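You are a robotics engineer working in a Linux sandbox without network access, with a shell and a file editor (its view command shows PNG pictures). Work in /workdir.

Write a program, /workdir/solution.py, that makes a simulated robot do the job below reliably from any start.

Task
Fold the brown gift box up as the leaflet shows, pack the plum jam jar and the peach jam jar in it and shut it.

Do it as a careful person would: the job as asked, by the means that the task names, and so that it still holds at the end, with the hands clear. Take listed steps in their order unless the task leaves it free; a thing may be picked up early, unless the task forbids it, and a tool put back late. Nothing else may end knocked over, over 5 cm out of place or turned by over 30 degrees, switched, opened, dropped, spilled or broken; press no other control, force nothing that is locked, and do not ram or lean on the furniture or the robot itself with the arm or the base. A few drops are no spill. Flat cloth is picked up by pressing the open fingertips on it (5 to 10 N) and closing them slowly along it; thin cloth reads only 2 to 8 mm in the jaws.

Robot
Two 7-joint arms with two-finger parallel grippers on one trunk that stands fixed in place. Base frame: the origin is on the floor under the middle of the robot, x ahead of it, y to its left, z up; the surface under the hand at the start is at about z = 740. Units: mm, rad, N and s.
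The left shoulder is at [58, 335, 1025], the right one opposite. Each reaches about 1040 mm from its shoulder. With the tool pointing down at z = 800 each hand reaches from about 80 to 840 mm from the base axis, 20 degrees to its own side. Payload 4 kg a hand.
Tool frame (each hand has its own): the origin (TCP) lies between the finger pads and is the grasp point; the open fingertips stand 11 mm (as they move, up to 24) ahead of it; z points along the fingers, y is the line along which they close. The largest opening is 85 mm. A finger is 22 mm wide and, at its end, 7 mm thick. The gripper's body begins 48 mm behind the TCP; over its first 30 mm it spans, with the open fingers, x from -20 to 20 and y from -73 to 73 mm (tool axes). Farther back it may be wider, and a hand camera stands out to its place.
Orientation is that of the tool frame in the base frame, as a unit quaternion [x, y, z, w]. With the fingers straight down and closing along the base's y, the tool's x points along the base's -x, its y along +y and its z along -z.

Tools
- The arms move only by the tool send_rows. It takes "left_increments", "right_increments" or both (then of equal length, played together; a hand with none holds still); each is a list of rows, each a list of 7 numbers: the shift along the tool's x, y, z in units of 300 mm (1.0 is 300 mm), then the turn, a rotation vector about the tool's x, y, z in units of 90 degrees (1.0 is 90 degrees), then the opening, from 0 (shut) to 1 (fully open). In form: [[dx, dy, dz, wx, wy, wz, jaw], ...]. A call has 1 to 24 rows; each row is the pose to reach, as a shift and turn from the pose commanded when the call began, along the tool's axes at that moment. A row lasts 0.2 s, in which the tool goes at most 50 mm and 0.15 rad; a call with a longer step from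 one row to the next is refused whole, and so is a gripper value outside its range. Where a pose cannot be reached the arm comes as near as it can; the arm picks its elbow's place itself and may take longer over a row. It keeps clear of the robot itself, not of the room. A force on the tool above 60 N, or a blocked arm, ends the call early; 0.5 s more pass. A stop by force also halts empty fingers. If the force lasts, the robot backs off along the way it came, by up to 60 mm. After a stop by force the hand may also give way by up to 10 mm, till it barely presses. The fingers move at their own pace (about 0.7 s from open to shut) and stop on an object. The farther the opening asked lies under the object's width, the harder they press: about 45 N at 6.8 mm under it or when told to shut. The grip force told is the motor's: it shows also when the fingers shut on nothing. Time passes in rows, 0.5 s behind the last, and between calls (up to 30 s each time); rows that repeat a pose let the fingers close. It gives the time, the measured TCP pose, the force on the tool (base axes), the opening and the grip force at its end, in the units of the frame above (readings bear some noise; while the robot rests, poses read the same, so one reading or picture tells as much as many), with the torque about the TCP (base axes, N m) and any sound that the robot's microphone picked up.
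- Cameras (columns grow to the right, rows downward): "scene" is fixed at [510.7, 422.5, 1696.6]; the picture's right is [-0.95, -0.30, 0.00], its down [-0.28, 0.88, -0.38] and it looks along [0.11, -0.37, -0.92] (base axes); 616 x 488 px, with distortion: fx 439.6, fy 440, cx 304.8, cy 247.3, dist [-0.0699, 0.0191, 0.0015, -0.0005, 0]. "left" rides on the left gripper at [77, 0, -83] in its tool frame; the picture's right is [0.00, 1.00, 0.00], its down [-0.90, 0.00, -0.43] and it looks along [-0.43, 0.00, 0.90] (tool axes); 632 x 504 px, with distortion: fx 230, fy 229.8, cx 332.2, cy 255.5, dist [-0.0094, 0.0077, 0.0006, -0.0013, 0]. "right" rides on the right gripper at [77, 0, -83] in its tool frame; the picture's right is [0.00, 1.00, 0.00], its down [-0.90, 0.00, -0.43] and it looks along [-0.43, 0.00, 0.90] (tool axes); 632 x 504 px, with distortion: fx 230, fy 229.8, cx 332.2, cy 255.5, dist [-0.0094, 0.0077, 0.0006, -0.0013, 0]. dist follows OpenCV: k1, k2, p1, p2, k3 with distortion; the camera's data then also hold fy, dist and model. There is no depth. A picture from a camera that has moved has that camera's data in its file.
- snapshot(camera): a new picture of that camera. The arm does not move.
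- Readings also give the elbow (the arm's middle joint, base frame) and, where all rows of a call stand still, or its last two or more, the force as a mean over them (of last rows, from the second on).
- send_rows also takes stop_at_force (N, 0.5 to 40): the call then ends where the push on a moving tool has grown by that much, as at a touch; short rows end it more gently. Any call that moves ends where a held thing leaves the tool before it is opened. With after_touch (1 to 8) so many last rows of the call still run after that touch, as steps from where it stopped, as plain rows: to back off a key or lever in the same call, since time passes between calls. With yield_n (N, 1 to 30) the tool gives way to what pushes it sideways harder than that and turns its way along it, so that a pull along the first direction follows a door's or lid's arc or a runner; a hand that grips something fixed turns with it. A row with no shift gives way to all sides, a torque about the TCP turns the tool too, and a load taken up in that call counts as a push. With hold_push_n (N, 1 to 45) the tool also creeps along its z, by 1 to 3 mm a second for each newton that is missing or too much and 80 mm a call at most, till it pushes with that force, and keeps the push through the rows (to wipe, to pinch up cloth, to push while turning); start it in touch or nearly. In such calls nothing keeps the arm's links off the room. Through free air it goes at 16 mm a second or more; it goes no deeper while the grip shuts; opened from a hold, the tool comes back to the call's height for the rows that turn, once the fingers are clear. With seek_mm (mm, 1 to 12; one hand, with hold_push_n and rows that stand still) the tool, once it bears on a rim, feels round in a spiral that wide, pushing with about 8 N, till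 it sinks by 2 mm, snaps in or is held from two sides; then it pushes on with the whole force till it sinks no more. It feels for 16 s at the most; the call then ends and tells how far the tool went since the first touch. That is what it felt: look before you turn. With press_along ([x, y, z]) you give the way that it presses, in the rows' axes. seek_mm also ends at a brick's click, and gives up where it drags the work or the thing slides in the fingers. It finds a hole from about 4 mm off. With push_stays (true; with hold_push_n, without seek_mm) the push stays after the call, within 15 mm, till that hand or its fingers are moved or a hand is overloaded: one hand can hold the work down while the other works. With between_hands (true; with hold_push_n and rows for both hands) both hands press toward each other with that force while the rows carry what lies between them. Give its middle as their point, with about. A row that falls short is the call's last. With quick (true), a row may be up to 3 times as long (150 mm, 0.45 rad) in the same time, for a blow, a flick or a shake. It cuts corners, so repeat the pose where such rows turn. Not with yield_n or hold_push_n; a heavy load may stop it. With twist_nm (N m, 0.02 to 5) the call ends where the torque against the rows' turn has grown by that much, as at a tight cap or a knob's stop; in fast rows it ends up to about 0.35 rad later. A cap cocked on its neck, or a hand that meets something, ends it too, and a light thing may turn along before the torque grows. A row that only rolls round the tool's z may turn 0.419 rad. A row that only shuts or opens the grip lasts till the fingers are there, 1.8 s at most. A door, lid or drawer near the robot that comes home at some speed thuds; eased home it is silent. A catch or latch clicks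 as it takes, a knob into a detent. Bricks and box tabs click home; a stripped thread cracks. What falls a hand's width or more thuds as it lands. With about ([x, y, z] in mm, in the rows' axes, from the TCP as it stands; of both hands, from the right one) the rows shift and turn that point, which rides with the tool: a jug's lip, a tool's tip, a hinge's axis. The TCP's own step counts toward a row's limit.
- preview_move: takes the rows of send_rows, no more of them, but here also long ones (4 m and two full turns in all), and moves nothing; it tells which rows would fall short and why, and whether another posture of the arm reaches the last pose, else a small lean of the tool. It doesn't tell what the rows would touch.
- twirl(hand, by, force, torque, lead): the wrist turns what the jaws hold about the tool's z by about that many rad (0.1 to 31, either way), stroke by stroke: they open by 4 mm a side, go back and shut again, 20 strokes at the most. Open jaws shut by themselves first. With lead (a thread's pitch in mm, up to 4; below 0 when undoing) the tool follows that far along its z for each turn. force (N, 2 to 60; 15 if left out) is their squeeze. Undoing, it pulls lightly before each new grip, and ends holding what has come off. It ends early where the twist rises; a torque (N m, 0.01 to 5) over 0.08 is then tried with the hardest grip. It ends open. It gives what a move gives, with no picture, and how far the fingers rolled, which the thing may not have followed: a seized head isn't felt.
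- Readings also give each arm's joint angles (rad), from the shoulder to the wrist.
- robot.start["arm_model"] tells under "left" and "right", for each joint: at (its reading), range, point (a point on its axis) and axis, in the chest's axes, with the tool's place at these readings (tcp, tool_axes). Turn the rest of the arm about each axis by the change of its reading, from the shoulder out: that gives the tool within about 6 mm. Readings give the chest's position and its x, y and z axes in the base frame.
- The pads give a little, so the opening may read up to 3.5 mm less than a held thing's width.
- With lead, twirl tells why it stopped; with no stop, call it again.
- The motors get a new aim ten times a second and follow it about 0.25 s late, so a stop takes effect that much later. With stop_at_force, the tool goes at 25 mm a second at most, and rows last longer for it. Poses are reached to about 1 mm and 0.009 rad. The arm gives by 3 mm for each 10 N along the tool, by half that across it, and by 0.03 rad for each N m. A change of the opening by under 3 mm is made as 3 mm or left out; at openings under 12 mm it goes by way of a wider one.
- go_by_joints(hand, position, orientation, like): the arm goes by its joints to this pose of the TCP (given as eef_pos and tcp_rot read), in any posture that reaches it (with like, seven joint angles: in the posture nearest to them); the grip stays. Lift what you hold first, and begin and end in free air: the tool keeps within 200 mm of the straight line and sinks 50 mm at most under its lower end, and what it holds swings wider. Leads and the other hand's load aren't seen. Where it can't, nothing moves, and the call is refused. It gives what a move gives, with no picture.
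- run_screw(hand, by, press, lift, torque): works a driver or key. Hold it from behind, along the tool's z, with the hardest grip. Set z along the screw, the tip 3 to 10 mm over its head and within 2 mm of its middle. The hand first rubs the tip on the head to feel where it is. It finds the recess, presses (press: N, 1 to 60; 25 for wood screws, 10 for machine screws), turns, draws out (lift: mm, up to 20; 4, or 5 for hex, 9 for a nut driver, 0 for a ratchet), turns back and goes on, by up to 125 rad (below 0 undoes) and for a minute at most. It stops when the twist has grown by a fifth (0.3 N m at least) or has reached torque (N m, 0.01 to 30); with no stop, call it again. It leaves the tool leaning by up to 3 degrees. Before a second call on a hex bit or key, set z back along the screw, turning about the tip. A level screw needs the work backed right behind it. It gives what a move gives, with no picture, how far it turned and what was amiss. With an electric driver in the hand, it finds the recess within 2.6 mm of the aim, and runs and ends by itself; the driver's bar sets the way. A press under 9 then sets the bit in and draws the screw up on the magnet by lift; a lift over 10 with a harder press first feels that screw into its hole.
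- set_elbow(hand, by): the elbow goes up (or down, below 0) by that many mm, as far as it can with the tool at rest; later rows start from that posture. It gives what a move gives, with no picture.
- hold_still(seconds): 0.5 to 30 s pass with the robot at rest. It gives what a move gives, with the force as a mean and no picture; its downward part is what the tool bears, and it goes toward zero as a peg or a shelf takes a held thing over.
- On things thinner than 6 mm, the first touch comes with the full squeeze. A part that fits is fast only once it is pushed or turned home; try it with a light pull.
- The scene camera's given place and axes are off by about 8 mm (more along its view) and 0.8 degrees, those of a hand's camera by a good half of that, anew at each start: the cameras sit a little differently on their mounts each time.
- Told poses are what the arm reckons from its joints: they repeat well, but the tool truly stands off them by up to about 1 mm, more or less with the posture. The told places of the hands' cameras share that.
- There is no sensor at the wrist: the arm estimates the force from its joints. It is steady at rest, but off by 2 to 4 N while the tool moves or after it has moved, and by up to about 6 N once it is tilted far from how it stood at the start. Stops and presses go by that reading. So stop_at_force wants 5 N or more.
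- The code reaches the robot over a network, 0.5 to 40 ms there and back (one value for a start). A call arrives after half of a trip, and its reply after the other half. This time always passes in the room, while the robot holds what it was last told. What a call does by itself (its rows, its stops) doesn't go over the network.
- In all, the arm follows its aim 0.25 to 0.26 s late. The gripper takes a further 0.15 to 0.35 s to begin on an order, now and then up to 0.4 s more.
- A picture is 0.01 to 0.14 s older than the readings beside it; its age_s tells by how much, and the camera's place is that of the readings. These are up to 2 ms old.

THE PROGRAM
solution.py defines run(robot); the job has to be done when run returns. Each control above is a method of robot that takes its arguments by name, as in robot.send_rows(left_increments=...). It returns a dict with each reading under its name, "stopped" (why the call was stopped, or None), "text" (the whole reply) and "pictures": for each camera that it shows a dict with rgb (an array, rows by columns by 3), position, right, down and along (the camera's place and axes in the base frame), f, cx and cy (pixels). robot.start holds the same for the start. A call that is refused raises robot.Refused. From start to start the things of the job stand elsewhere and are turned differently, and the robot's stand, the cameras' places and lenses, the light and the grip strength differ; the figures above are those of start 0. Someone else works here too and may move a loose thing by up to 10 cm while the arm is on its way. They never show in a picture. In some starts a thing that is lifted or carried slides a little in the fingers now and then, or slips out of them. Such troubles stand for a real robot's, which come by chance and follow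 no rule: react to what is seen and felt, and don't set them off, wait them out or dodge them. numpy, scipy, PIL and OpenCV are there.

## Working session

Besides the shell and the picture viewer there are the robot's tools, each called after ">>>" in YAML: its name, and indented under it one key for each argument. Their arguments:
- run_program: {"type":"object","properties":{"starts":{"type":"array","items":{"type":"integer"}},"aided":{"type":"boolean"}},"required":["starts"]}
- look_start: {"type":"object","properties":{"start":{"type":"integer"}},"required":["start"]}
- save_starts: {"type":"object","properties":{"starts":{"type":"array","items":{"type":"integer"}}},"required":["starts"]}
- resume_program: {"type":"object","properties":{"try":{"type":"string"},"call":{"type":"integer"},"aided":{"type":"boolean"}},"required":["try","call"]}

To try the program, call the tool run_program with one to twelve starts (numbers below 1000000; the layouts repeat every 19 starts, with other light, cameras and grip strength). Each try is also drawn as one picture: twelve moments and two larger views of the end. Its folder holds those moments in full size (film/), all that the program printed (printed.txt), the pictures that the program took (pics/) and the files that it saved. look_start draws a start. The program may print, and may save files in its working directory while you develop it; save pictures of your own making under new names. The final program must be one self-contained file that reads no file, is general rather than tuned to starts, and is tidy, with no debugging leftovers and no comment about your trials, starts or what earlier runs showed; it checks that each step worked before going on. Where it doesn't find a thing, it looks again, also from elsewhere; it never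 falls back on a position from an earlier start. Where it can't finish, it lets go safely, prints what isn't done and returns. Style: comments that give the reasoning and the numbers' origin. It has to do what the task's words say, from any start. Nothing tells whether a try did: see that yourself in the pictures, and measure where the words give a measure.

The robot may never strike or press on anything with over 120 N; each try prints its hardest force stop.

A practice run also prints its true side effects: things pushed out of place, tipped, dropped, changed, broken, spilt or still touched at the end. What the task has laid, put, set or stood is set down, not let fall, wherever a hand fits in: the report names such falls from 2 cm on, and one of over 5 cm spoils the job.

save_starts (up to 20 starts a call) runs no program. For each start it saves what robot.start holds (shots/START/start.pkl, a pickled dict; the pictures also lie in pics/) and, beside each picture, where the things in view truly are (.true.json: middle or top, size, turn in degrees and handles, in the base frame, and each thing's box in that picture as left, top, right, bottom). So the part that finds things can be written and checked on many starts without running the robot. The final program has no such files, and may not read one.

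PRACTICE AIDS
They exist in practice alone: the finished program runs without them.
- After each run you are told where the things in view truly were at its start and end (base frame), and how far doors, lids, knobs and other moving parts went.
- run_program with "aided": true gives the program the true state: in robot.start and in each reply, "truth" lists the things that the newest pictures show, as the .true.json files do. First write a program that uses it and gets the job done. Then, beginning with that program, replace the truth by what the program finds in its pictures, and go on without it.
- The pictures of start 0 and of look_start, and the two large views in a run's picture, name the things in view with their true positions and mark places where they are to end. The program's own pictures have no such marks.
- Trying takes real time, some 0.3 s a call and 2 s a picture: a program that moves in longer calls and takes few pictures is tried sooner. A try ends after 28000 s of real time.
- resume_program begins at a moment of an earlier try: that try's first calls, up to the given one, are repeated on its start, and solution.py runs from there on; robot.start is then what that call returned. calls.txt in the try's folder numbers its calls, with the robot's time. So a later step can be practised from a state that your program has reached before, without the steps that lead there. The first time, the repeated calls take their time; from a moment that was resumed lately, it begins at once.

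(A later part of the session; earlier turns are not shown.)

```bash
cd /workdir && cat src/e_job.py
```

```text
# ----------------------------------------------------------------------------------- strokes

# Card springs back: a crease keeps about 0.58 of the widest angle at which it has been held for
# some seconds. A fold that is to rest square is therefore taken to 150 degrees and more.
DWELL = 6


def finger_on(box, at, push, z, x):
    """Shut fingers (22 by 13 mm at the tip) that lie against a face at `at` and push along `push`."""
    m = axes(z, x).T @ push
    clear = 11 * abs(m[0]) + max(6.5 * abs(m[1]), 12 * abs(m[1]) - 8 * m[2])
    return box.tip(at - push * clear, z, x)


def pinch(box, at, z, x, width=CARD):
    """Jaws told to shut on something of this width, with the fingertips at `at`."""
    return box.tip(at, z, x, width).opened(0)


class EdgeLift:
    """Raises a flat panel. No finger gets under card that lies on the table, so the pad of an
    open hand is pressed against the panel's cut edge and takes it up by friction. From 60
    degrees on the same finger pushes the panel's underside."""

    def __init__(self, rig, box, hand, name, length, along, camera):
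        self.rig, self.box, self.hand, self.length, self.camera = rig, box, hand, length, camera
        hinge, self.way, _ = crease(name, {})
        self.hinge = hinge + along

    def finger(self, at, tilt=6):
        return self.box.tip(at, lean(*self.way[:2] * tilt), self.camera, 30, finger=self.way)

    def directions(self, angle):
        return (self.way * cosd(angle) + UP * sind(angle),
                UP * cosd(angle) - self.way * sind(angle))

    def beside(self, z):
        return self.finger(self.hinge + self.way * (self.length + 5) + UP * (z - CARD / 2))

    def lift(self, force):
        """From a fingertip that has been set down beside the edge."""
        floor = min(1.5, self.rig.pose(self.hand).p[2] - self.beside(0).p[2]) - 0.7
        way = []
        for angle in (0, 0, 2, 5, 10, 15, 20, 25, 32, 40, 48, 55):
            out, up = self.directions(angle)
            rise = min(angle / 25, 1) * force / 2 if angle else -2
            at = self.hinge + (self.length - 1) * out + UP * (floor - CARD / 2)
            way.append(self.rig.loaded(self.hand, self.finger(at),
                                       self.box.R @ (rise * up - force * out)))
        self.rig.go(self.hand, *way, step=6)

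    def face(self, angle, force):
        out, up = self.directions(angle)
        at = self.hinge + (self.length - 15) * out - CARD / 2 * up
        pose = self.finger(at, np.interp(angle, [70, 110], [6, 12]))
        return self.rig.loaded(self.hand, pose, self.box.R @ (force * up))

    def bend(self, top, force, dwell):
        self.rig.go(self.hand, *[self.face(a, force) for a in steps(60, top, 10)], step=12)
        self.rig.wait(dwell)
        clear = self.face(55, 0)
        self.rig.go(self.hand, *[self.face(a, force) for a in steps(top, 70, 15)], clear,
                    clear.moved(30 * UP), step=20)


def sweep_angles(now, top):
    """The angles of a stroke that begins well behind a flap and folds it to `top`."""
    return steps(now - 50, top, 15)


def ear_stroke(box, side, wall, now, top):
    """A fingertip folds an ear about its upright crease. At the back ear the hand leans outward
    and then forward, to stay under the lid's wing."""
    name, way = (wall + ' ear', side), []
    for angle in sweep_angles(now, top):
        folds = {'front': 90, 'back': np.interp(angle, [0, 30], [88, 90]), name: angle}
        hinge, out, push = crease(name, folds)
        if wall == 'front':
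            z = lean(side * 25, np.interp(angle, [90, 150], [0, 8]))
        else:
            z = lean(side * np.interp(angle, [20, 110], [49, 36]),
                     np.interp(angle, [20, 110, 150], [0, -26, -30]))
        at = hinge + np.interp(angle, [0, 60], [33, 29]) * out + 30 * crease(wall, folds)[1]
        way.append((angle, finger_on(box, at - CARD / 2 * push, push, z, UP)))
    return way


def wing_stroke(box, side, now):
    """The same for a wing of the upright lid; the hand leans so as to pass under the tuck flap."""
    name, way = ('wing', side), []
    for angle in sweep_angles(now, 155):
        hinge, out, push = crease(name, {'back': 89, name: angle})
        z = lean(side * np.interp(angle, [20, 110], [60, 54]),
                 np.interp(angle, [20, 110, 150], [0, -30, -38]))
        at = hinge + np.interp(angle, [0, 60], [36, 33]) * out + 48 * UP
        way.append((angle, finger_on(box, at - CARD / 2 * push, push, z, UP)))
    return way


def tuck_stroke(box, now):
    way = []
    for angle in sweep_angles(now, 145):
        hinge, out, push = crease('tuck', {'back': 89, 'tuck': angle})
        z = lean(-10, np.interp(angle, [60, 140], [0, -12]))
        way.append((angle, finger_on(box, hinge + 38 * out - CARD / 2 * push, push, z, BACK)))
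    return way


def side_wall_hand(box, side, x, z, jaw, tilt, finger):
    """A hand at a side wall, its jaws across it. It leans forward, for its camera's sake."""
    R = turn(BACK, side * tilt) @ turn(RIGHT, 14)
    return box.tip((side * x, -12, z), R @ DOWN, R @ BACK, jaw, finger=side * finger * RIGHT)


def roll_stroke(box, side):
    """The inner finger carries the side's flap up and over; the jaws open meanwhile, so that the
    outer finger stands the outer wall up. Each entry is X, z, opening and outward tilt."""
    return [side_wall_hand(box, side, *entry, finger=-1) for entry in (
        (250, 60, 0, 50), (186, 56, 0, 50), (160, 58, 0, 50), (140, 76, 15, 50), (120, 88, 32, 48),
        (100, 92, 46, 45), (70, 88, 58, 42))]


def crimp_stroke(box, side):
    """With the outer finger on the outer wall the hand swings upright and shuts, which turns the
    inner wall down into the box. The fingers rise at the end, or they would drag it too low."""
    return [side_wall_hand(box, side, 95, z, jaw, tilt, finger=1) for jaw, tilt, z in (
        (58, 36, 32), (51, 28, 34), (45, 20, 34), (39, 12, 31), (34, 5, 26), (30, 0, 21),
        (26, 0, 21), (22, 0, 23), (18, 0, 25), (14, 0, 27))]


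def saddle(box, lid, tuck):
    """Open fingers astride the corner of lid and tuck flap. The front finger bears on the flap,
    34 mm from its crease or less where the rear finger has come to bear on the lid."""
    folds, jaw = {'back': 89.5, 'lid': lid, 'tuck': tuck}, 44
    lid_normal = crease('lid', folds)[2]
    corner, out, normal = crease('tuck', folds)
    slack = (CARD / 2 * normal - jaw * BACK) @ lid_normal - CARD / 2
    at = corner - CARD / 2 * normal + min(34, slack / (out @ lid_normal)) * out
    return box.tip(at, DOWN, RIGHT, jaw, finger=FRONT)


def on_lid(box, lid, y, jaw):
    """The rear finger on the lid's outside, at this Y."""
    hinge, out, normal = crease('lid', {'back': 89.5, 'lid': lid})
    face = hinge - CARD / 2 * normal
    return box.tip(face + (y - face[1]) / out[1] * out, DOWN, RIGHT, jaw, finger=BACK)


# --------------------------------------------------------------------------------------- job

class Job:
    def __init__(self, robot):
        self.rig = Rig(robot)
        self.eyes = Eyes(robot, self.rig)
        self.holding = {}               # hand: its pose without load, and its opening to let go
        self.perched = set()            # the hands that stand at their lookouts

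    @property
    def box(self):
        return self.eyes.box

    def fold(self, name):
        return self.eyes.folds[name]

    def lookout(self, hand):
        """Beside and above the box, clear of every panel, with all of it in the camera's view."""
        side, box = SIDE[hand], self.box
        frame = Frame(*box.origin[:2], np.clip(box.yaw, -102, -78))
        return frame.tip((side * 195, -20, 155), lean(side * 50, 0), UP, 85)

    def look(self, *changed):
        self.eyes.look([h for h in HANDS if h in self.perched], changed)

    def approach(self, goals, back=60):
        self.perched -= set(goals)
        self.rig.approach(goals, back)

    def withdraw(self, *hands):
        """Lets go of what these hands hold, and takes them out along their fingers to their
        lookouts."""
        rig, paths = self.rig, {}
        for hand in set(hands) - self.perched:
            way = [rig.aim[hand]]
            if hand in self.holding:
                pose, jaw = self.holding.pop(hand)
                way = [pose] + [pose.opened(jaw)] * (3 if jaw else 0)
            out = way[-1].back(70)
            paths[hand] = (rig.route(hand, way + [out], 25)
                           + rig.transit(hand, out, self.lookout(hand).opened(out.jaw), True)
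                           + [self.lookout(hand)] * 3)
        rig.play(paths)
        self.perched |= set(paths)

    def attempt(self, what, done, stroke, hands, changed=(), tries=3):
        """Makes a stroke and looks at its result, till that is good."""
        for _ in range(tries):
            if done():
                return
            try:
                stroke()
            except Missed as why:
                print(f'{what}: {why}')
            self.withdraw(*hands)
            self.look(*changed)
        if not done():
            raise Stuck(f'could not {what}')

    def take(self, hand, what, grip, jaw, force, widths, lead=(), back=60):
        """Pinches the card at grip() and presses it onto the table."""
        for _ in range(3):
            pose = grip()
            way = [*(q() for q in lead), pose]
            try:
                self.approach({hand: way[0].opened(jaw)}, back)
                self.holding[hand] = pose, jaw
                self.rig.go(hand, *way[:-1], pose, pose, pose)
                if widths[0] < self.rig.opening(hand) < widths[1]:
                    return force and self.press(hand, pose, force)
            except Missed as why:
                print(f'take {what}: {why}')
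            self.withdraw(hand)
            self.look()
        raise Stuck(f'could not take {what}')

    def press(self, hand, pose, force):
        self.rig.go(hand, *[self.rig.loaded(hand, pose, f * force * DOWN) for f in (0.5, 1)])

    # ---- the flat blank

    def survey(self):
        """Finds the things from high up, then looks at the blank again with the hands turned
        round: views from several sides also tell how the cameras sit on their mounts."""
        room = Frame(500, 50)
        self.approach({h: room.tip((SIDE[h] * 380, 0, 250), lean(SIDE[h] * 35, 0), UP, 85) for h in HANDS}, back=0)
        self.eyes.survey()
        near = Frame(*self.box.origin[:2])
        self.approach({h: near.tip((SIDE[h] * 150, -10, 190), lean(SIDE[h] * 22, -14), BACK, 85) for h in HANDS}, back=0)
        self.eyes.calibrate()

    def square_up(self):
        """Slides the blank to where both hands reach all round it, its front wall to the robot."""
        def placed():
            home = self.eyes.home()
            return (np.abs(home.origin - self.box.origin) < (7, 15, 1)).all() and abs(home.yaw - self.box.yaw) < 4

        self.attempt('square up the blank', placed, self.drag, HANDS)
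        self.withdraw(*HANDS)

    def drag(self):
        """Two fingertips grip the card better than the table does."""
        def hands(frame, z):
            spots = {h: Frame(*frame.world(SIDE[h] * 125 * RIGHT)[:2]) for h in HANDS}
            return {h: spots[h].tip((0, 0, z), lean(SIDE[h] * 10, 0), UP) for h in HANDS}

        self.approach(hands(self.box, 10))
        way = [hands(frame, -2) for frame in self.eyes.way_home()]
        self.rig.play({h: self.rig.route(h, [way[0][h]], 5) + self.rig.route(h, [w[h] for w in way[1:]], 15, way[0][h])
                       for h in HANDS})
        self.eyes.box = self.eyes.home()

    def start_lift(self, lift, holder, hold):
        """Sets one fingertip down beside an edge while the other hand presses on the bottom."""
        self.approach({holder: hold.back(3), lift.hand: lift.beside(3)})
        self.holding[holder] = hold, 0
        push = DOWN + 0.33 * hold.R[:, 2] * (1, 1, 0)
        self.rig.play({holder: [self.rig.loaded(holder, hold, f * push) for f in (21, 35)],
                       lift.hand: [lift.beside(-1), lift.beside(-3)]})

    def front_wall(self):
        def stroke():
            lift = EdgeLift(self.rig, self.box, 'right', 'front', 61.5, 25 * RIGHT, -RIGHT)
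            self.start_lift(lift, 'left', self.box.tip((0, 40, 7.6), lean(0, 25), BACK))
            lift.lift(10)
            lift.bend(139, 4, DWELL)

        self.attempt('fold up the front wall', lambda: self.fold('front') > 70, stroke, HANDS, ['front'])

    def back_wall(self):
        """The lid hides the back wall's edge, so the wall is swung by its left ear."""
        ear = 'back ear', -1

        def raise_ear():
            lift = EdgeLift(self.rig, self.box, 'left', ear, 48, 25 * BACK, BACK)
            self.start_lift(lift, 'right', self.box.tip((30, 0, 6.8), lean(20, 0), -RIGHT))
            lift.lift(8)
            lift.bend(118, 2, 0.5)

        def grip(wall, angle):
            folds = {'back': wall, ear: angle}
            hinge, out, _ = crease(ear, folds)
            along = crease('back', folds)[1]
            return pinch(self.box, hinge + 17 * out + 28 * along, -cosd(27) * out - sind(27) * along,
                         cosd(27) * along - sind(27) * out)

        def swing_wall():
            self.attempt('raise a back ear', lambda: self.fold('back') > 45 or self.fold(ear) > 35,
                         raise_ear, HANDS, [ear])
            wall, angle = self.fold('back'), self.fold(ear)
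            self.take('left', 'the back ear', lambda: grip(wall, angle), 22, 0, (1.5, 6), back=45)
            # The ear is turned flat and then outward on the way, to stay clear of the bottom.
            ears = [wall, max(90, wall + 10), 135, 154], [angle, 0, -15, -36]
            self.rig.go('left', *[grip(a, np.interp(a, *ears)) for a in steps(wall, 154, 6)])
            self.rig.wait(8)
            self.rig.go('left', *[grip(a, np.interp(a, [90, 135, 154], [0, -15, -36])) for a in steps(154, 88, 6)])
            self.holding['left'] = grip(88, 0), 22

        self.attempt('fold up the back wall', lambda: self.fold('back') > 82, swing_wall, HANDS, ['back', ear])

    # ---- the tray

    def sweep(self, hand, way, away, back=60):
        """Runs a fingertip along a stroke, dwells, and comes back behind the flap."""
        self.approach({hand: way[0][1]}, back)
        self.rig.go(hand, *[pose for _, pose in way[1:]], step=12)
        self.rig.wait(DWELL)
        home = [pose for angle, pose in way[::-1] if angle > 80]
        self.rig.go(hand, *home, home[-1].moved(self.box.R @ away))

    def fold_ears(self, hand, top, least):
        """The back ear goes first, since its stroke would brush a folded front ear."""
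        side = SIDE[hand]
        for wall in ('back', 'front'):
            ear = wall + ' ear', side
            self.attempt(f'fold in the {hand} {wall} ear', lambda: self.fold(ear) > least,
                         lambda: self.sweep(hand, ear_stroke(self.box, side, wall, self.fold(ear), top), 15 * side * RIGHT),
                         [hand], [ear])

    def right_ears(self):
        """With these two ears pinched together, one hand holds both long walls upright."""
        def front_wall(angle):
            hinge, out, _ = crease('front', {'front': angle})
            return pinch(self.box, hinge + 40 * out - 42 * RIGHT, sind(30) * RIGHT - cosd(30) * out, RIGHT)

        def ears(x, jaw=CARD):
            return self.box.tip((x, 11, 28), lean(0, -36), FRONT, jaw)

        self.take('left', 'the front wall', lambda: front_wall(90), 26, 0, (1.5, 6),
                  [lambda: front_wall(self.fold('front'))] * 2)
        # The lid is up and needs no room any more, so the box can stand where the arms work best.
        self.eyes.box = self.eyes.workplace()
        self.holding['left'] = front_wall(90), 26
        self.rig.go('left', front_wall(90), step=12)
        self.press('left', front_wall(90), 20)
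        self.look('front')
        self.fold_ears('right', 143, 62)
        self.take('right', 'the right ears', lambda: ears(90).opened(0), 44, 20, (1.5, 8),
                  [lambda: ears(96, 44), lambda: ears(94, 28), lambda: ears(92, 14)])
        self.holding['right'] = self.holding['right'][0], 40
        self.withdraw('left')
        self.look()

    def side_wall(self, hand):
        """Folds in the ears, rolls the side's flap over them and presses its tabs home."""
        side, holder, rig = SIDE[hand], OTHER[hand], self.rig
        chain = [(kind, side) for kind in ('outer', 'top', 'inner')]

        def locked():
            return self.fold(chain[0]) > 83 and abs(self.fold(chain[1]) + self.fold(chain[2]) - 180) < 15

        def roll():
            # An ear that rests under 85 degrees wedges the outer wall.
            if self.fold(chain[0]) < 20:
                self.fold_ears(hand, 155, 84)
            hold, way = self.holding[holder][0], roll_stroke(self.box, side)
            # The holder tips the box, so that a finger gets under the flap above any jar.
            tipped = [hold.about(self.box.world((-side * 94, 0, 0)), self.box.R @ (side * FRONT), a)
                      for a in np.linspace(0, 22, 7)]
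            self.approach({hand: way[0]}, back=0)
            rig.go(holder, *tipped)
            try:
                rig.go(hand, way[1], step=20)
            finally:
                rig.go(holder, *tipped[::-1])
                self.press(holder, hold, 20)
            crimp = crimp_stroke(self.box, side)
            rig.go(hand, *way[2:], *crimp[:6], step=10)
            shut = side_wall_hand(self.box, side, 94.7, 28, 9.7, 0, finger=1)
            rig.go(hand, *[pose for pose in crimp[6:] + [shut.opened(0)] for _ in range(2)])
            rig.go(hand, *[shut.opened(30)] * 3, shut.opened(30).back(70), step=25)

        def press_home():
            top = self.box.tip((side * 87, -12, 67), lean(0, -14), FRONT)
            self.approach({hand: top.back(2)})
            self.press(hand, top, 25)
            rig.wait(2)

        self.attempt(f'roll the {hand} side wall', locked, roll, [hand], chain)
        press_home()
        self.withdraw(hand)
        self.look(*chain)

    def left_wall(self):
        self.side_wall('left')

    def right_wall(self):
        self.take('left', 'the left wall', lambda: pinch(self.box, (-89.8, 0, 38), lean(0, -14), FRONT, 9.7), 30, 20, (6, 14))
        self.withdraw('right')
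        self.look(('front ear', 1), ('back ear', 1))
        self.side_wall('right')
        self.withdraw('left')
        self.look()

    # ---- the jars

    def pack(self):
        for x in (-33, 33):
            self.attempt('pack a jar', lambda: self.eyes.jar_at(x), lambda: self.carry_jar(x), ['right'])

    def carry_jar(self, x):
        def grip(frame, x, y, z, jaw):
            """Round the glass at half its height; the lean keeps the hand clear of the lid."""
            return frame.tip((x, y + 6, z), lean(0, -15), FRONT, 46).opened(jaw)

        rig, jar = self.rig, Frame(*self.eyes.next_jar())
        self.approach({'right': grip(jar, 0, 0, 90, 72)}, back=0)
        jar = Frame(*self.eyes.next_jar())
        rig.go('right', grip(jar, 0, 0, 70, 72), grip(jar, 0, 0, 24, 72), step=15)
        rig.go('right', *[grip(jar, 0, 0, 24, 0)] * 3)
        rig.go('right', grip(jar, 0, 0, 105, 0), grip(self.box, 200, -15, 105, 0), grip(self.box, x, -4, 105, 0),
               grip(self.box, x, -2, 45, 0), step=30)
        rig.go('right', grip(self.box, x, -2, 25, 0), step=6)
        rig.go('right', *[grip(self.box, x, -2, 27, 56)] * 4, grip(self.box, x, -2, 50, 56))

    # ---- the lid

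    def lid_flaps(self):
        def lid():
            hinge, out, _ = crease('lid', {'back': 89})
            return pinch(self.box, hinge + 68 * out + 68 * RIGHT, -cosd(60) * out - sind(60) * RIGHT, out)

        def tuck():
            hinge, out, _ = crease('tuck', {'back': 89, 'tuck': self.fold('tuck') - 3})
            return pinch(self.box, hinge + 37 * out - 46 * RIGHT, sind(80) * RIGHT - cosd(80) * out, -out)

        self.take('right', 'the lid', lid, 36, 15, (1.5, 6))
        self.look()
        self.attempt('fold the tuck flap', lambda: self.fold('tuck') > 70,
                     lambda: self.sweep('left', tuck_stroke(self.box, self.fold('tuck')), 15 * UP, 110), ['left'], ['tuck'])
        self.fold_wing('left')
        self.withdraw('right')
        self.look()
        self.take('left', 'the tuck flap', tuck, 20, 10, (1.5, 6))
        self.look()
        self.fold_wing('right')
        self.withdraw('left')
        self.look()

    def fold_wing(self, hand):
        side = SIDE[hand]
        wing = 'wing', side
        self.attempt(f'fold in the {hand} wing', lambda: self.fold(wing) > 84,
                     lambda: self.sweep(hand, wing_stroke(self.box, side, self.fold(wing)), 15 * side * RIGHT), [hand], [wing])

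    def shut(self):
        """The tuck flap's end clears the front wall only if the flap is bent past 105 degrees. One
        finger bends it to 118 and so takes the lid down as well; that push is downward and keeps
        the box in place. With the flap's end inside, the jaws open and the other finger goes on."""
        def stroke():
            way = [saddle(self.box, lid, tuck) for lid, tuck in (
                (0, 66), (0, 80), (3, 88), (8, 96), (15, 104), (22, 112), (30, 118), (38, 118), (46, 118),
                (52, 118), (58, 118), (62, 116), (65, 114))]
            way += [on_lid(self.box, lid, y, jaw) for lid, y, jaw in (
                (66, 1, 51), (68, 1, 58), (70, 1, 65), (73, 1, 72), (76, 1, 79), (80, 1, 85), (85, 0, 85), (90, 0, 85))]
            self.approach({'left': way[0]})
            self.rig.go('left', *[pose for pose in way[1:] for _ in range(2)], step=8)
            self.press('left', way[-1], 14)
            self.rig.wait(2)
            self.rig.go('left', way[-1].back(20), step=5)

        self.attempt('shut the lid', lambda: self.fold('lid') > 85, stroke, ['left'], ['lid', 'tuck'])


STEPS = (Job.survey, Job.square_up, Job.front_wall, Job.back_wall, Job.right_ears, Job.left_wall,
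         Job.right_wall, Job.pack, Job.lid_flaps, Job.shut)


def run(robot):
    job = Job(robot)
    for step in STEPS:
        step(job)
```

```bash
cd /workdir && python3 dev/b.py -s && cat dev/b.py dev/last.sh && ls runs | tail -3
```

```text
#!/usr/bin/env python3
# b.py [-s (stub eyes)] [-r run step] [-l last] [-f final] [-x extra]
import argparse,glob,base64,pickle,os
ap=argparse.ArgumentParser(); ap.add_argument('-s',action='store_true'); ap.add_argument('-f',action='store_true'); ap.add_argument('-r',nargs=2); ap.add_argument('-l',type=int,default=99); ap.add_argument('-x'); ap.add_argument('-o',default='/workdir/solution.py')
a=ap.parse_args(); res=None
if a.r:
    f=glob.glob('/workdir/runs/%s*/state_%s.pkl'%tuple(a.r))[0]; raw=open(f,'rb').read(); res=base64.b64encode(raw).decode(); print(f,'call',pickle.loads(raw)['n'])
src=''.join(open(f).read() for f in sorted(glob.glob('/workdir/src/[a-e]_*.py')))
if not a.f: src+='\nSTUB=%r; LAST=%d; RESUME=%r\n'%(a.s,a.l,res)+open('/workdir/src/z_dev.py').read()+(open(a.x).read() if a.x else '')
open(a.o,'w').write(src)
#!/bin/bash
d=$(ls -d /workdir/runs/* | sort | tail -1); echo $d; grep -v "NOTE.*stopped in row\|^STOPPED" $d/printed.txt | sed 's/stopped in row.*/STOP/' | cut -c1-${1:-260}
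034_start3
035_start3
036_start3
```

>>> run_program:
  starts: [1,10]
  aided: true

```text
start 1: the program crashed; ended at 13 s after 7 calls; force stops 0; side effects: none; picture: runs/037_start1/film.png
truly, at the start (base frame, mm): brown gift box middle [499.0, 26.0, 741.0], turned -97.0 degrees; plum jam jar middle [463.0, -220.0, 763.0], turned -100.0 degrees; brown gift box inside top [503.0, 26.0, 743.0], turned -97.0 degrees; peach jam jar middle [598.0, -261.0, 763.0], turned -111.0 degrees; brown gift box left outer wall middle [514.0, 151.0, 741.0], turned to -0.0 degrees (shut 90.0, open 0.0); brown gift box left wall top middle [519.0, 185.0, 741.0], turned to 0.0 degrees (shut 90.0, open 0.0); brown gift box left inner wall middle [523.0, 219.0, 741.0], turned to 0.0 degrees (shut 90.0, open 0.0); brown gift box left back ear middle [596.0, 129.0, 741.0], turned to 0.0 degrees (shut 90.0, open 0.0); brown gift box left front ear middle [430.0, 150.0, 741.0], turned to -0.0 degrees (shut 90.0, open 0.0); brown gift box back wall middle [584.0, 16.0, 741.0], turned to -0.0 degrees (shut 90.0, open 0.0); brown gift box front wall middle [414.0, 37.0, 741.0], turned to 0.0 degrees (shut 90.0, open 0.0); brown gift box left lid wing middle [680.0, 110.0, 741.0], turned to 0.0 degrees (shut 90.0, open 0.0); brown gift box right inner wall middle [475.0, -166.0, 741.0], turned to 0.0 degrees (shut 90.0, open 0.0); brown gift box right wall top middle [479.0, -132.0, 741.0], turned to 0.0 degrees (shut 90.0, open 0.0); brown gift box lid middle [667.0, 6.0, 741.0], turned to -0.0 degrees (shut 90.0, open 0.0); brown gift box right outer wall middle [484.0, -98.0, 741.0], turned to -0.0 degrees (shut 90.0, open 0.0)
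truly, at the end (base frame, mm): brown gift box middle [499.0, 26.0, 741.0], turned -97.0 degrees; plum jam jar middle [463.0, -220.0, 763.0], turned -100.0 degrees; brown gift box inside top [503.0, 26.0, 743.0], turned -97.0 degrees; peach jam jar middle [598.0, -261.0, 763.0], turned -111.0 degrees; brown gift box right inner wall middle [475.0, -166.0, 741.0], turned to 0.0 degrees (shut 90.0, open 0.0); brown gift box right wall top middle [479.0, -132.0, 741.0], turned to 0.0 degrees (shut 90.0, open 0.0); brown gift box left inner wall middle [523.0, 219.0, 741.0], turned to 0.0 degrees (shut 90.0, open 0.0); brown gift box right outer wall middle [484.0, -98.0, 741.0], turned to -0.0 degrees (shut 90.0, open 0.0); brown gift box right back ear middle [568.0, -97.0, 741.0], turned to 0.0 degrees (shut 90.0, open 0.0); brown gift box left wall top middle [519.0, 185.0, 741.0], turned to 0.0 degrees (shut 90.0, open 0.0); brown gift box right front ear middle [401.0, -76.0, 741.0], turned to -0.0 degrees (shut 90.0, open 0.0); brown gift box right lid wing middle [654.0, -99.0, 741.0], turned to 0.0 degrees (shut 90.0, open 0.0); brown gift box left outer wall middle [514.0, 151.0, 741.0], turned to -0.0 degrees (shut 90.0, open 0.0); brown gift box left front ear middle [430.0, 150.0, 741.0], turned to -0.0 degrees (shut 90.0, open 0.0); brown gift box left back ear middle [596.0, 129.0, 741.0], turned to 0.0 degrees (shut 90.0, open 0.0); brown gift box back wall middle [584.0, 16.0, 741.0], turned to -0.0 degrees (shut 90.0, open 0.0)
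truly, parts that move: brown gift box left outer wall turns from 90 (shut) to 0 (open) degrees: -0 at the start, -0 to -0 on the way, -0 at the end; brown gift box left wall top turns from 90 (shut) to 0 (open) degrees: 0 at the start, 0 to 0 on the way, 0 at the end; brown gift box left inner wall turns from 90 (shut) to 0 (open) degrees: 0 at the start, 0 to 0 on the way, 0 at the end; brown gift box left back ear turns from 90 (shut) to 0 (open) degrees: 0 at the start, 0 to 0 on the way, 0 at the end; brown gift box left front ear turns from 90 (shut) to 0 (open) degrees: -0 at the start, -0 to -0 on the way, -0 at the end; brown gift box back wall turns from 90 (shut) to 0 (open) degrees: -0 at the start, -0 to -0 on the way, -0 at the end; brown gift box front wall turns from 90 (shut) to 0 (open) degrees: 0 at the start, 0 to 0 on the way, 0 at the end; brown gift box left lid wing turns from 90 (shut) to 0 (open) degrees: 0 at the start, 0 to 0 on the way, 0 at the end
STEP 0 survey [0] t=0.0
   jump[2] left [-0.95, 0.69, -0.69, 1.36, -0.15, 1.43, 1.95] t 5.5
   jump[3] left [-1.1, 0.83, -1.07, 1.36, 0.11, 1.42, 1.72] t 7.1
   jump[4] right [-0.64, 0.52, -0.37, 1.55, -0.42, 1.32, 2.02] t 8.9
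   jump[5] right [-0.3, 0.49, 0.16, 1.56, -0.62, 1.43, 2.21] t 10.9
   jump[6] right [0.02, 0.54, 0.66, 1.58, -0.8, 1.57, 2.38] t 12.9
   NOTE[7] taken
Traceback (most recent call last):
  File "solution.py", line 962, in run
    step(job)
    ~~~~^^^^^
  File "solution.py", line 617, in survey
    self.eyes.survey()
    ~~~~~~~~~~~~~~~~^^
  File "solution.py", line 921, in survey
    s.take(['left', 'right', 'scene'], 'survey')
    ~~~~~~^^^^^^^^^^^^^^^^^^^^^^^^^^^^^^^^^^^^^^
  File "solution.py", line 913, in take
    for c in cams: s.robot.snapshot(camera=c)
                   ~~~~~~~~~~~~~~~~^^^^^^^^^^
  File "solution.py", line 904, in call
    TRACE.append((s.n, name, r['t'], {k: r[k] for k in r if k.startswith(('left_', 'right_'))}))
                             ~^^^^^
KeyError: 't'

start 10: the program crashed; ended at 7 s after 4 calls; force stops 0; side effects: none; picture: runs/037_start10/film.png
truly, at the start (base frame, mm): brown gift box middle [415.0, 189.0, 741.0], turned -98.0 degrees; plum jam jar middle [357.0, -161.0, 763.0], turned -84.0 degrees; brown gift box inside top [419.0, 188.0, 743.0], turned -98.0 degrees; peach jam jar middle [476.0, -112.0, 763.0], turned -92.0 degrees; brown gift box left back ear middle [515.0, 289.0, 741.0], turned to 0.0 degrees (shut 90.0, open 0.0); brown gift box back wall middle [500.0, 176.0, 741.0], turned to -0.0 degrees (shut 90.0, open 0.0); brown gift box left outer wall middle [433.0, 312.0, 741.0], turned to -0.0 degrees (shut 90.0, open 0.0); brown gift box left wall top middle [438.0, 347.0, 741.0], turned to 0.0 degrees (shut 90.0, open 0.0); brown gift box left lid wing middle [598.0, 268.0, 741.0], turned to 0.0 degrees (shut 90.0, open 0.0); brown gift box lid middle [583.0, 164.0,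 741.0], turned to -0.0 degrees (shut 90.0, open 0.0); brown gift box left inner wall middle [443.0, 381.0, 741.0], turned to 0.0 degrees (shut 90.0, open 0.0); brown gift box left front ear middle [348.0, 313.0, 741.0], turned to -0.0 degrees (shut 90.0, open 0.0); brown gift box front wall middle [331.0, 201.0, 741.0], turned to 0.0 degrees (shut 90.0, open 0.0); brown gift box right lid wing middle [567.0, 60.0, 741.0], turned to 0.0 degrees (shut 90.0, open 0.0); brown gift box right back ear middle [481.0, 64.0, 741.0], turned to 0.0 degrees (shut 90.0, open 0.0); brown gift box right inner wall middle [387.0, -3.0, 741.0], turned to 0.0 degrees (shut 90.0, open 0.0)
truly, at the end (base frame, mm): brown gift box middle [415.0, 189.0, 741.0], turned -98.0 degrees; plum jam jar middle [357.0, -161.0, 763.0], turned -84.0 degrees; brown gift box inside top [419.0, 188.0, 743.0], turned -98.0 degrees; peach jam jar middle [476.0, -112.0, 763.0], turned -92.0 degrees; brown gift box left inner wall middle [443.0, 381.0, 741.0], turned to 0.0 degrees (shut 90.0, open 0.0); brown gift box left wall top middle [438.0, 347.0, 741.0], turned to 0.0 degrees (shut 90.0, open 0.0); brown gift box left outer wall middle [433.0, 312.0, 741.0], turned to -0.0 degrees (shut 90.0, open 0.0); brown gift box left back ear middle [515.0, 289.0, 741.0], turned to 0.0 degrees (shut 90.0, open 0.0); brown gift box left lid wing middle [598.0, 268.0, 741.0], turned to 0.0 degrees (shut 90.0, open 0.0); brown gift box left front ear middle [348.0, 313.0, 741.0], turned to -0.0 degrees (shut 90.0, open 0.0); brown gift box back wall middle [500.0, 176.0, 741.0], turned to -0.0 degrees (shut 90.0, open 0.0); brown gift box lid middle [583.0, 164.0, 741.0], turned to -0.0 degrees (shut 90.0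, open 0.0); brown gift box front wall middle [331.0, 201.0, 741.0], turned to 0.0 degrees (shut 90.0, open 0.0); brown gift box tuck flap middle [662.0, 152.0, 741.0], turned to -0.0 degrees (shut 90.0, open 0.0); brown gift box right inner wall middle [387.0, -3.0, 741.0], turned to 0.0 degrees (shut 90.0, open 0.0)
truly, parts that move: brown gift box left back ear turns from 90 (shut) to 0 (open) degrees: 0 at the start, 0 to 0 on the way, 0 at the end; brown gift box back wall turns from 90 (shut) to 0 (open) degrees: -0 at the start, -0 to -0 on the way, -0 at the end; brown gift box left outer wall turns from 90 (shut) to 0 (open) degrees: -0 at the start, -0 to -0 on the way, -0 at the end; brown gift box left wall top turns from 90 (shut) to 0 (open) degrees: 0 at the start, 0 to 0 on the way, 0 at the end; brown gift box left lid wing turns from 90 (shut) to 0 (open) degrees: 0 at the start, 0 to 0 on the way, 0 at the end; brown gift box lid turns from 90 (shut) to 0 (open) degrees: -0 at the start, -0 to -0 on the way, -0 at the end; brown gift box left inner wall turns from 90 (shut) to 0 (open) degrees: 0 at the start, 0 to 0 on the way, 0 at the end; brown gift box left front ear turns from 90 (shut) to 0 (open) degrees: -0 at the start, -0 to -0 on the way, -0 at the end
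STEP 0 survey [0] t=0.0
   jump[2] right [-0.27, 0.49, 0.2, 1.56, -0.64, 1.44, 2.23] t 5.0
   jump[3] right [0.02, 0.54, 0.66, 1.58, -0.8, 1.58, 2.38] t 6.9
   NOTE[4] taken
Traceback (most recent call last):
  File "solution.py", line 962, in run
    step(job)
    ~~~~^^^^^
  File "solution.py", line 617, in survey
    self.eyes.survey()
    ~~~~~~~~~~~~~~~~^^
  File "solution.py", line 921, in survey
    s.take(['left', 'right', 'scene'], 'survey')
    ~~~~~~^^^^^^^^^^^^^^^^^^^^^^^^^^^^^^^^^^^^^^
  File "solution.py", line 913, in take
    for c in cams: s.robot.snapshot(camera=c)
                   ~~~~~~~~~~~~~~~~^^^^^^^^^^
  File "solution.py", line 904, in call
    TRACE.append((s.n, name, r['t'], {k: r[k] for k in r if k.startswith(('left_', 'right_'))}))
                             ~^^^^^
KeyError: 't'
```

>>> run_program:
  starts: [1,10]
  aided: true

```text
start 1: the program ran to its end; ended at 158 s after 70 calls; force stops 0; side effects: none; picture: runs/038_start1/film.png
truly, at the start (base frame, mm): brown gift box middle [499.0, 26.0, 741.0], turned -97.0 degrees; plum jam jar middle [463.0, -220.0, 763.0], turned -100.0 degrees; brown gift box inside top [503.0, 26.0, 743.0], turned -97.0 degrees; peach jam jar middle [598.0, -261.0, 763.0], turned -111.0 degrees; brown gift box left outer wall middle [514.0, 151.0, 741.0], turned to -0.0 degrees (shut 90.0, open 0.0); brown gift box left wall top middle [519.0, 185.0, 741.0], turned to 0.0 degrees (shut 90.0, open 0.0); brown gift box left inner wall middle [523.0, 219.0, 741.0], turned to 0.0 degrees (shut 90.0, open 0.0); brown gift box left back ear middle [596.0, 129.0, 741.0], turned to 0.0 degrees (shut 90.0, open 0.0); brown gift box left front ear middle [430.0, 150.0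, 741.0], turned to -0.0 degrees (shut 90.0, open 0.0); brown gift box back wall middle [584.0, 16.0, 741.0], turned to -0.0 degrees (shut 90.0, open 0.0); brown gift box front wall middle [414.0, 37.0, 741.0], turned to 0.0 degrees (shut 90.0, open 0.0); brown gift box left lid wing middle [680.0, 110.0, 741.0], turned to 0.0 degrees (shut 90.0, open 0.0); brown gift box right inner wall middle [475.0, -166.0, 741.0], turned to 0.0 degrees (shut 90.0, open 0.0); brown gift box right wall top middle [479.0, -132.0, 741.0], turned to 0.0 degrees (shut 90.0, open 0.0); brown gift box lid middle [667.0, 6.0, 741.0], turned to -0.0 degrees (shut 90.0, open 0.0); brown gift box right outer wall middle [484.0, -98.0, 741.0], turned to -0.0 degrees (shut 90.0, open 0.0)
truly, at the end (base frame, mm): brown gift box middle [457.0, 236.0, 756.0], turned -107.0 degrees; plum jam jar middle [463.0, -220.0, 763.0], turned -100.0 degrees; brown gift box inside top [461.0, 234.0, 756.0], turned -107.0 degrees; peach jam jar middle [598.0, -261.0, 763.0], turned -111.0 degrees; brown gift box left back ear middle [566.0, 310.0, 762.0], turned to 56.3 degrees (shut 90.0, open 0.0); brown gift box left lid wing middle [648.0, 286.0, 742.0], turned to 0.3 degrees (shut 90.0, open 0.0); brown gift box left outer wall middle [494.0, 355.0, 755.0], turned to 0.4 degrees (shut 90.0, open 0.0); brown gift box left wall top middle [504.0, 388.0, 755.0], turned to 0.4 degrees (shut 90.0, open 0.0); brown gift box left inner wall middle [514.0, 421.0, 755.0], turned to 0.3 degrees (shut 90.0, open 0.0); brown gift box right inner wall middle [399.0, 50.0, 758.0], turned to -0.1 degrees (shut 90.0, open 0.0); brown gift box right wall top middle [409.0, 83.0, 757.0], turned to 0.1 degrees (shut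 90.0, open 0.0); brown gift box back wall middle [537.0, 211.0, 742.0], turned to 14.2 degrees (shut 90.0, open 0.0); brown gift box left front ear middle [440.0, 360.0, 798.0], turned to -1.1 degrees (shut 90.0, open 0.0); brown gift box right front ear middle [372.0, 143.0, 800.0], turned to -1.2 degrees (shut 90.0, open 0.0); brown gift box lid middle [617.0, 186.0, 742.0], turned to 0.1 degrees (shut 90.0, open 0.0); brown gift box right outer wall middle [420.0, 116.0, 757.0], turned to 0.6 degrees (shut 90.0, open 0.0)
truly, parts that move: brown gift box left outer wall turns from 90 (shut) to 0 (open) degrees: -0 at the start, -0 to 2.5 on the way, 0.4 at the end; brown gift box left wall top turns from 90 (shut) to 0 (open) degrees: 0 at the start, 0 to 0.5 on the way, 0.4 at the end; brown gift box left inner wall turns from 90 (shut) to 0 (open) degrees: 0 at the start, 0 to 0.3 on the way, 0.3 at the end; brown gift box left back ear turns from 90 (shut) to 0 (open) degrees: 0 at the start, -37.7 to 119.7 on the way, 56.3 at the end; brown gift box left front ear turns from 90 (shut) to 0 (open) degrees: -0 at the start, -2.8 to -0 on the way, -1.1 at the end; brown gift box back wall turns from 90 (shut) to 0 (open) degrees: -0 at the start, -0 to 150.2 on the way, 14.2 at the end; brown gift box front wall turns from 90 (shut) to 0 (open) degrees: 0 at the start, 0 to 135.9 on the way, 75.8 at the end; brown gift box left lid wing turns from 90 (shut) to 0 (open) degrees: 0 at the start, -1.3 to 0.3 on the way, 0.3 at the end
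STEP 0 survey [0] t=0.0
   jump[2] left [-0.95, 0.69, -0.69, 1.36, -0.16, 1.43, 1.95] t 6.1
   jump[3] left [-1.1, 0.83, -1.07, 1.36, 0.11, 1.42, 1.72] t 7.7
   jump[4] right [-0.63, 0.52, -0.36, 1.55, -0.42, 1.32, 2.02] t 10.3
   jump[5] right [-0.29, 0.49, 0.16, 1.56, -0.63, 1.43, 2.21] t 12.3
   jump[6] right [0.02, 0.54, 0.66, 1.58, -0.8, 1.57, 2.38] t 14.4
  look[9] t=14 lrs (498.9 26.4 -97.0)  | unseen [] | sw [44, -19]
   jump[11] left [-0.67, 0.52, -1.08, 1.99, 0.29, 0.55, -0.53] t 20.1
   jump[12] left [-0.77, 0.7, -1.35, 1.98, 0.71, 0.67, -0.92] t 22.0
  look[14] t=22 lr (498.8 26.4 -97.1)  | unseen [] | sw [42, -20]
STEP 1 square_up [14] t=22.0
  look[21] t=38 lr (488.0 200.1 -91.8)  | unseen [] | sw [90, -1]
  look[27] t=50 lr (483.3 222.0 -89.1)  | unseen [] | sw [88, -2]
STEP 2 front_wall [27] t=50.4
  look[37] t=78 lr (483.3 222.0 -89.1) FRO=79 | unseen [] | sw [88, 1]
STEP 3 back_wall [37] t=77.8
  look[47] t=99 lr (483.2 222.0 -89.0) FRO=79 lBE=64 | unseen [] | sw [86, 6]
  look[57] t=130 lr (472.6 227.6 -95.8) FRO=79 lBE=7 rBE=-18 | unseen ['BAC'] | sw [88, 6]
  look[67] t=150 lr (456.9 235.7 -107.3) FRO=76 lBE=56 | unseen [] | sw [87, 11]
   NOTE[68] left hand out of reach, approached as far as the arm can: row 15 (row 15: joint 6 at its end (1 is at the shoulder); short by 9.0 mm and 0.035 rad)
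take the back ear: the left hand is out of reach
   NOTE[69] left hand out of reach, approached as far as the arm can: row 2 (row 2: joint 6 at its end (1 is at the shoulder); short by 21.0 mm and 0.0 rad)
fold up the back wall: the left hand is out of reach
   NOTE[70] left hand out of reach, approached as far as the arm can: row 2 (row 2: joint 6 at its end (1 is at the shoulder); short by 21.0 mm and 0.0 rad)
FAILED Missed('the left hand is out of reach') [70]

start 10: the program ran to its end; ended at 213 s after 90 calls; force stops 1, the hardest at 60 N; side effects: none; picture: runs/038_start10/film.png
truly, at the start (base frame, mm): brown gift box middle [415.0, 189.0, 741.0], turned -98.0 degrees; plum jam jar middle [357.0, -161.0, 763.0], turned -84.0 degrees; brown gift box inside top [419.0, 188.0, 743.0], turned -98.0 degrees; peach jam jar middle [476.0, -112.0, 763.0], turned -92.0 degrees; brown gift box left back ear middle [515.0, 289.0, 741.0], turned to 0.0 degrees (shut 90.0, open 0.0); brown gift box back wall middle [500.0, 176.0, 741.0], turned to -0.0 degrees (shut 90.0, open 0.0); brown gift box left outer wall middle [433.0, 312.0, 741.0], turned to -0.0 degrees (shut 90.0, open 0.0); brown gift box left wall top middle [438.0, 347.0, 741.0], turned to 0.0 degrees (shut 90.0, open 0.0); brown gift box left lid wing middle [598.0, 268.0, 741.0], turned to 0.0 degrees (shut 90.0, open 0.0); brown gift box lid middle [583.0, 164.0, 741.0], turned to -0.0 degrees (shut 90.0, open 0.0); brown gift box left inner wall middle [443.0, 381.0, 741.0], turned to 0.0 degrees (shut 90.0, open 0.0); brown gift box left front ear middle [348.0, 313.0, 741.0], turned to -0.0 degrees (shut 90.0, open 0.0); brown gift box front wall middle [331.0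, 201.0, 741.0], turned to 0.0 degrees (shut 90.0, open 0.0); brown gift box right lid wing middle [567.0, 60.0, 741.0], turned to 0.0 degrees (shut 90.0, open 0.0); brown gift box right back ear middle [481.0, 64.0, 741.0], turned to 0.0 degrees (shut 90.0, open 0.0); brown gift box right inner wall middle [387.0, -3.0, 741.0], turned to 0.0 degrees (shut 90.0, open 0.0)
truly, at the end (base frame, mm): brown gift box middle [453.0, 259.0, 741.0], turned -138.0 degrees; plum jam jar middle [357.0, -161.0, 763.0], turned -84.0 degrees; brown gift box inside top [456.0, 256.0, 743.0], turned -138.0 degrees; peach jam jar middle [476.0, -112.0, 763.0], turned -92.0 degrees; brown gift box right lid wing middle [421.0, 138.0, 855.0], turned to -0.5 degrees (shut 90.0, open 0.0); brown gift box left front ear middle [496.0, 380.0, 771.0], turned to -1.0 degrees (shut 90.0, open 0.0); brown gift box left wall top middle [571.0, 367.0, 742.0], turned to -0.1 degrees (shut 90.0, open 0.0); brown gift box left inner wall middle [596.0, 390.0, 742.0], turned to -0.4 degrees (shut 90.0, open 0.0); brown gift box left lid wing middle [576.0, 280.0, 855.0], turned to 0.2 degrees (shut 90.0, open 0.0); brown gift box left outer wall middle [545.0, 343.0, 742.0], turned to 0.5 degrees (shut 90.0, open 0.0); brown gift box left back ear middle [577.0, 292.0, 771.0], turned to 5.5 degrees (shut 90.0, open 0.0); brown gift box right back ear middle [414.0, 133.0, 769.0], turned to -12.9 degrees (shut 90.0, open 0.0); brown gift box right inner wall middle [309.0, 128.0, 743.0], turned to -0.1 degrees (shut 90.0, open 0.0); brown gift box right wall top middle [335.0, 151.0, 742.0], turned to 1.1 degrees (shut 90.0, open 0.0); brown gift box tuck flap middle [496.0, 211.0, 935.0], turned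 to -0.6 degrees (shut 90.0, open 0.0); brown gift box right outer wall middle [361.0, 175.0, 742.0], turned to 0.3 degrees (shut 90.0, open 0.0)
truly, parts that move: brown gift box left back ear turns from 90 (shut) to 0 (open) degrees: 0 at the start, -36.9 to 118.1 on the way, 5.5 at the end; brown gift box back wall turns from 90 (shut) to 0 (open) degrees: -0 at the start, -0 to 150 on the way, 75.7 at the end; brown gift box left outer wall turns from 90 (shut) to 0 (open) degrees: -0 at the start, -0.2 to 2.6 on the way, 0.5 at the end; brown gift box left wall top turns from 90 (shut) to 0 (open) degrees: 0 at the start, -0.1 to 1.2 on the way, -0.1 at the end; brown gift box left lid wing turns from 90 (shut) to 0 (open) degrees: 0 at the start, -1.4 to 3.3 on the way, 0.2 at the end; brown gift box lid turns from 90 (shut) to 0 (open) degrees: -0 at the start, -0.7 to 18 on the way, 16.7 at the end; brown gift box left inner wall turns from 90 (shut) to 0 (open) degrees: 0 at the start, -0.4 to 0.3 on the way, -0.4 at the end; brown gift box left front ear turns from 90 (shut) to 0 (open) degrees: -0 at the start, -3.6 to -0 on the way, -1 at the end
   jump[3] right [0.02, 0.54, 0.66, 1.58, -0.8, 1.58, 2.38] t 6.9
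  look[6] t=7 lrs (414.7 188.7 -98.4)  | unseen [] | sw [22, -18]
   jump[8] left [-1.23, 0.32, -0.96, 2.15, -0.28, 0.71, 0.47] t 14.1
   jump[9] left [-1.41, 0.48, -1.29, 2.15, 0.06, 0.67, 0.1] t 15.8
   jump[10] left [-1.45, 0.65, -1.49, 2.14, 0.39, 0.72, -0.25] t 17.6
  look[12] t=18 lr (414.7 188.5 -98.4)  | unseen [] | sw [43, -19]
STEP 1 square_up [12] t=17.6
  look[18] t=32 lr (415.7 221.1 -91.6)  | unseen [] | sw [86, 4]
STEP 2 front_wall [18] t=31.9
  look[28] t=60 lr (415.7 221.1 -91.6) FRO=80 | unseen [] | sw [86, 5]
STEP 3 back_wall [28] t=59.8
  look[38] t=80 lr (415.7 221.1 -91.6) FRO=80 lBE=62 | unseen [] | sw [84, 9]
  look[48] t=110 lr (403.6 230.8 -100.1) FRO=80 lBE=7 rBE=-16 | unseen ['BAC'] | sw [85, 9]
  look[58] t=130 lr (380.9 241.9 -111.1) FRO=76 lBE=54 | unseen [] | sw [85, 1]
  look[68] t=160 lr (376.8 248.8 -116.0) FRO=76 lBE=6 rBE=-18 | unseen ['BAC'] | sw [84, 1]
  look[78] t=181 lr (432.6 279.1 -131.2) FRO=80 lBE=6 rBE=-13 | unseen ['lBE'] | sw [84, -14]
   NOTE[82] stops so far: 1, the hardest at 60 N
   NOTE[82] stopped in row 12 (right hand): the force on the tool passed its limit at 60 N (the readings are from after the stop); the commanded pose is now the measured one
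raise a back ear: stopped in row 12 (right hand): the force on the tool passed its limit at 60 N (the readings are from after the stop); the commanded pose is now the measured one
   NOTE[83] stops so far: 1, the hardest at 60 N
  look[85] t=197 lr (452.6 258.9 -137.7) FRO=79 BAC=76 LID=17 lBE=6 rBE=-13 | unseen ['lBE'] | sw [81, -20]
   NOTE[86] stops so far: 1, the hardest at 60 N
   NOTE[87] stops so far: 1, the hardest at 60 N
   NOTE[88] left hand out of reach, approached as far as the arm can: row 7 (row 7: joint 6 at its end (1 is at the shoulder); short by 6.0 mm and 0.017 rad)
   NOTE[88] stops so far: 1, the hardest at 60 N
take the back ear: the left hand is out of reach
   NOTE[89] left hand out of reach, approached as far as the arm can: row 2 (row 2: joint 6 at its end (1 is at the shoulder); short by 19.0 mm and 0.017 rad)
   NOTE[89] stops so far: 1, the hardest at 60 N
fold up the back wall: the left hand is out of reach
   NOTE[90] left hand out of reach, approached as far as the arm can: row 2 (row 2: joint 6 at its end (1 is at the shoulder); short by 20.0 mm and 0.017 rad)
   NOTE[90] stops so far: 1, the hardest at 60 N
FAILED Missed('the left hand is out of reach') [90]
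```

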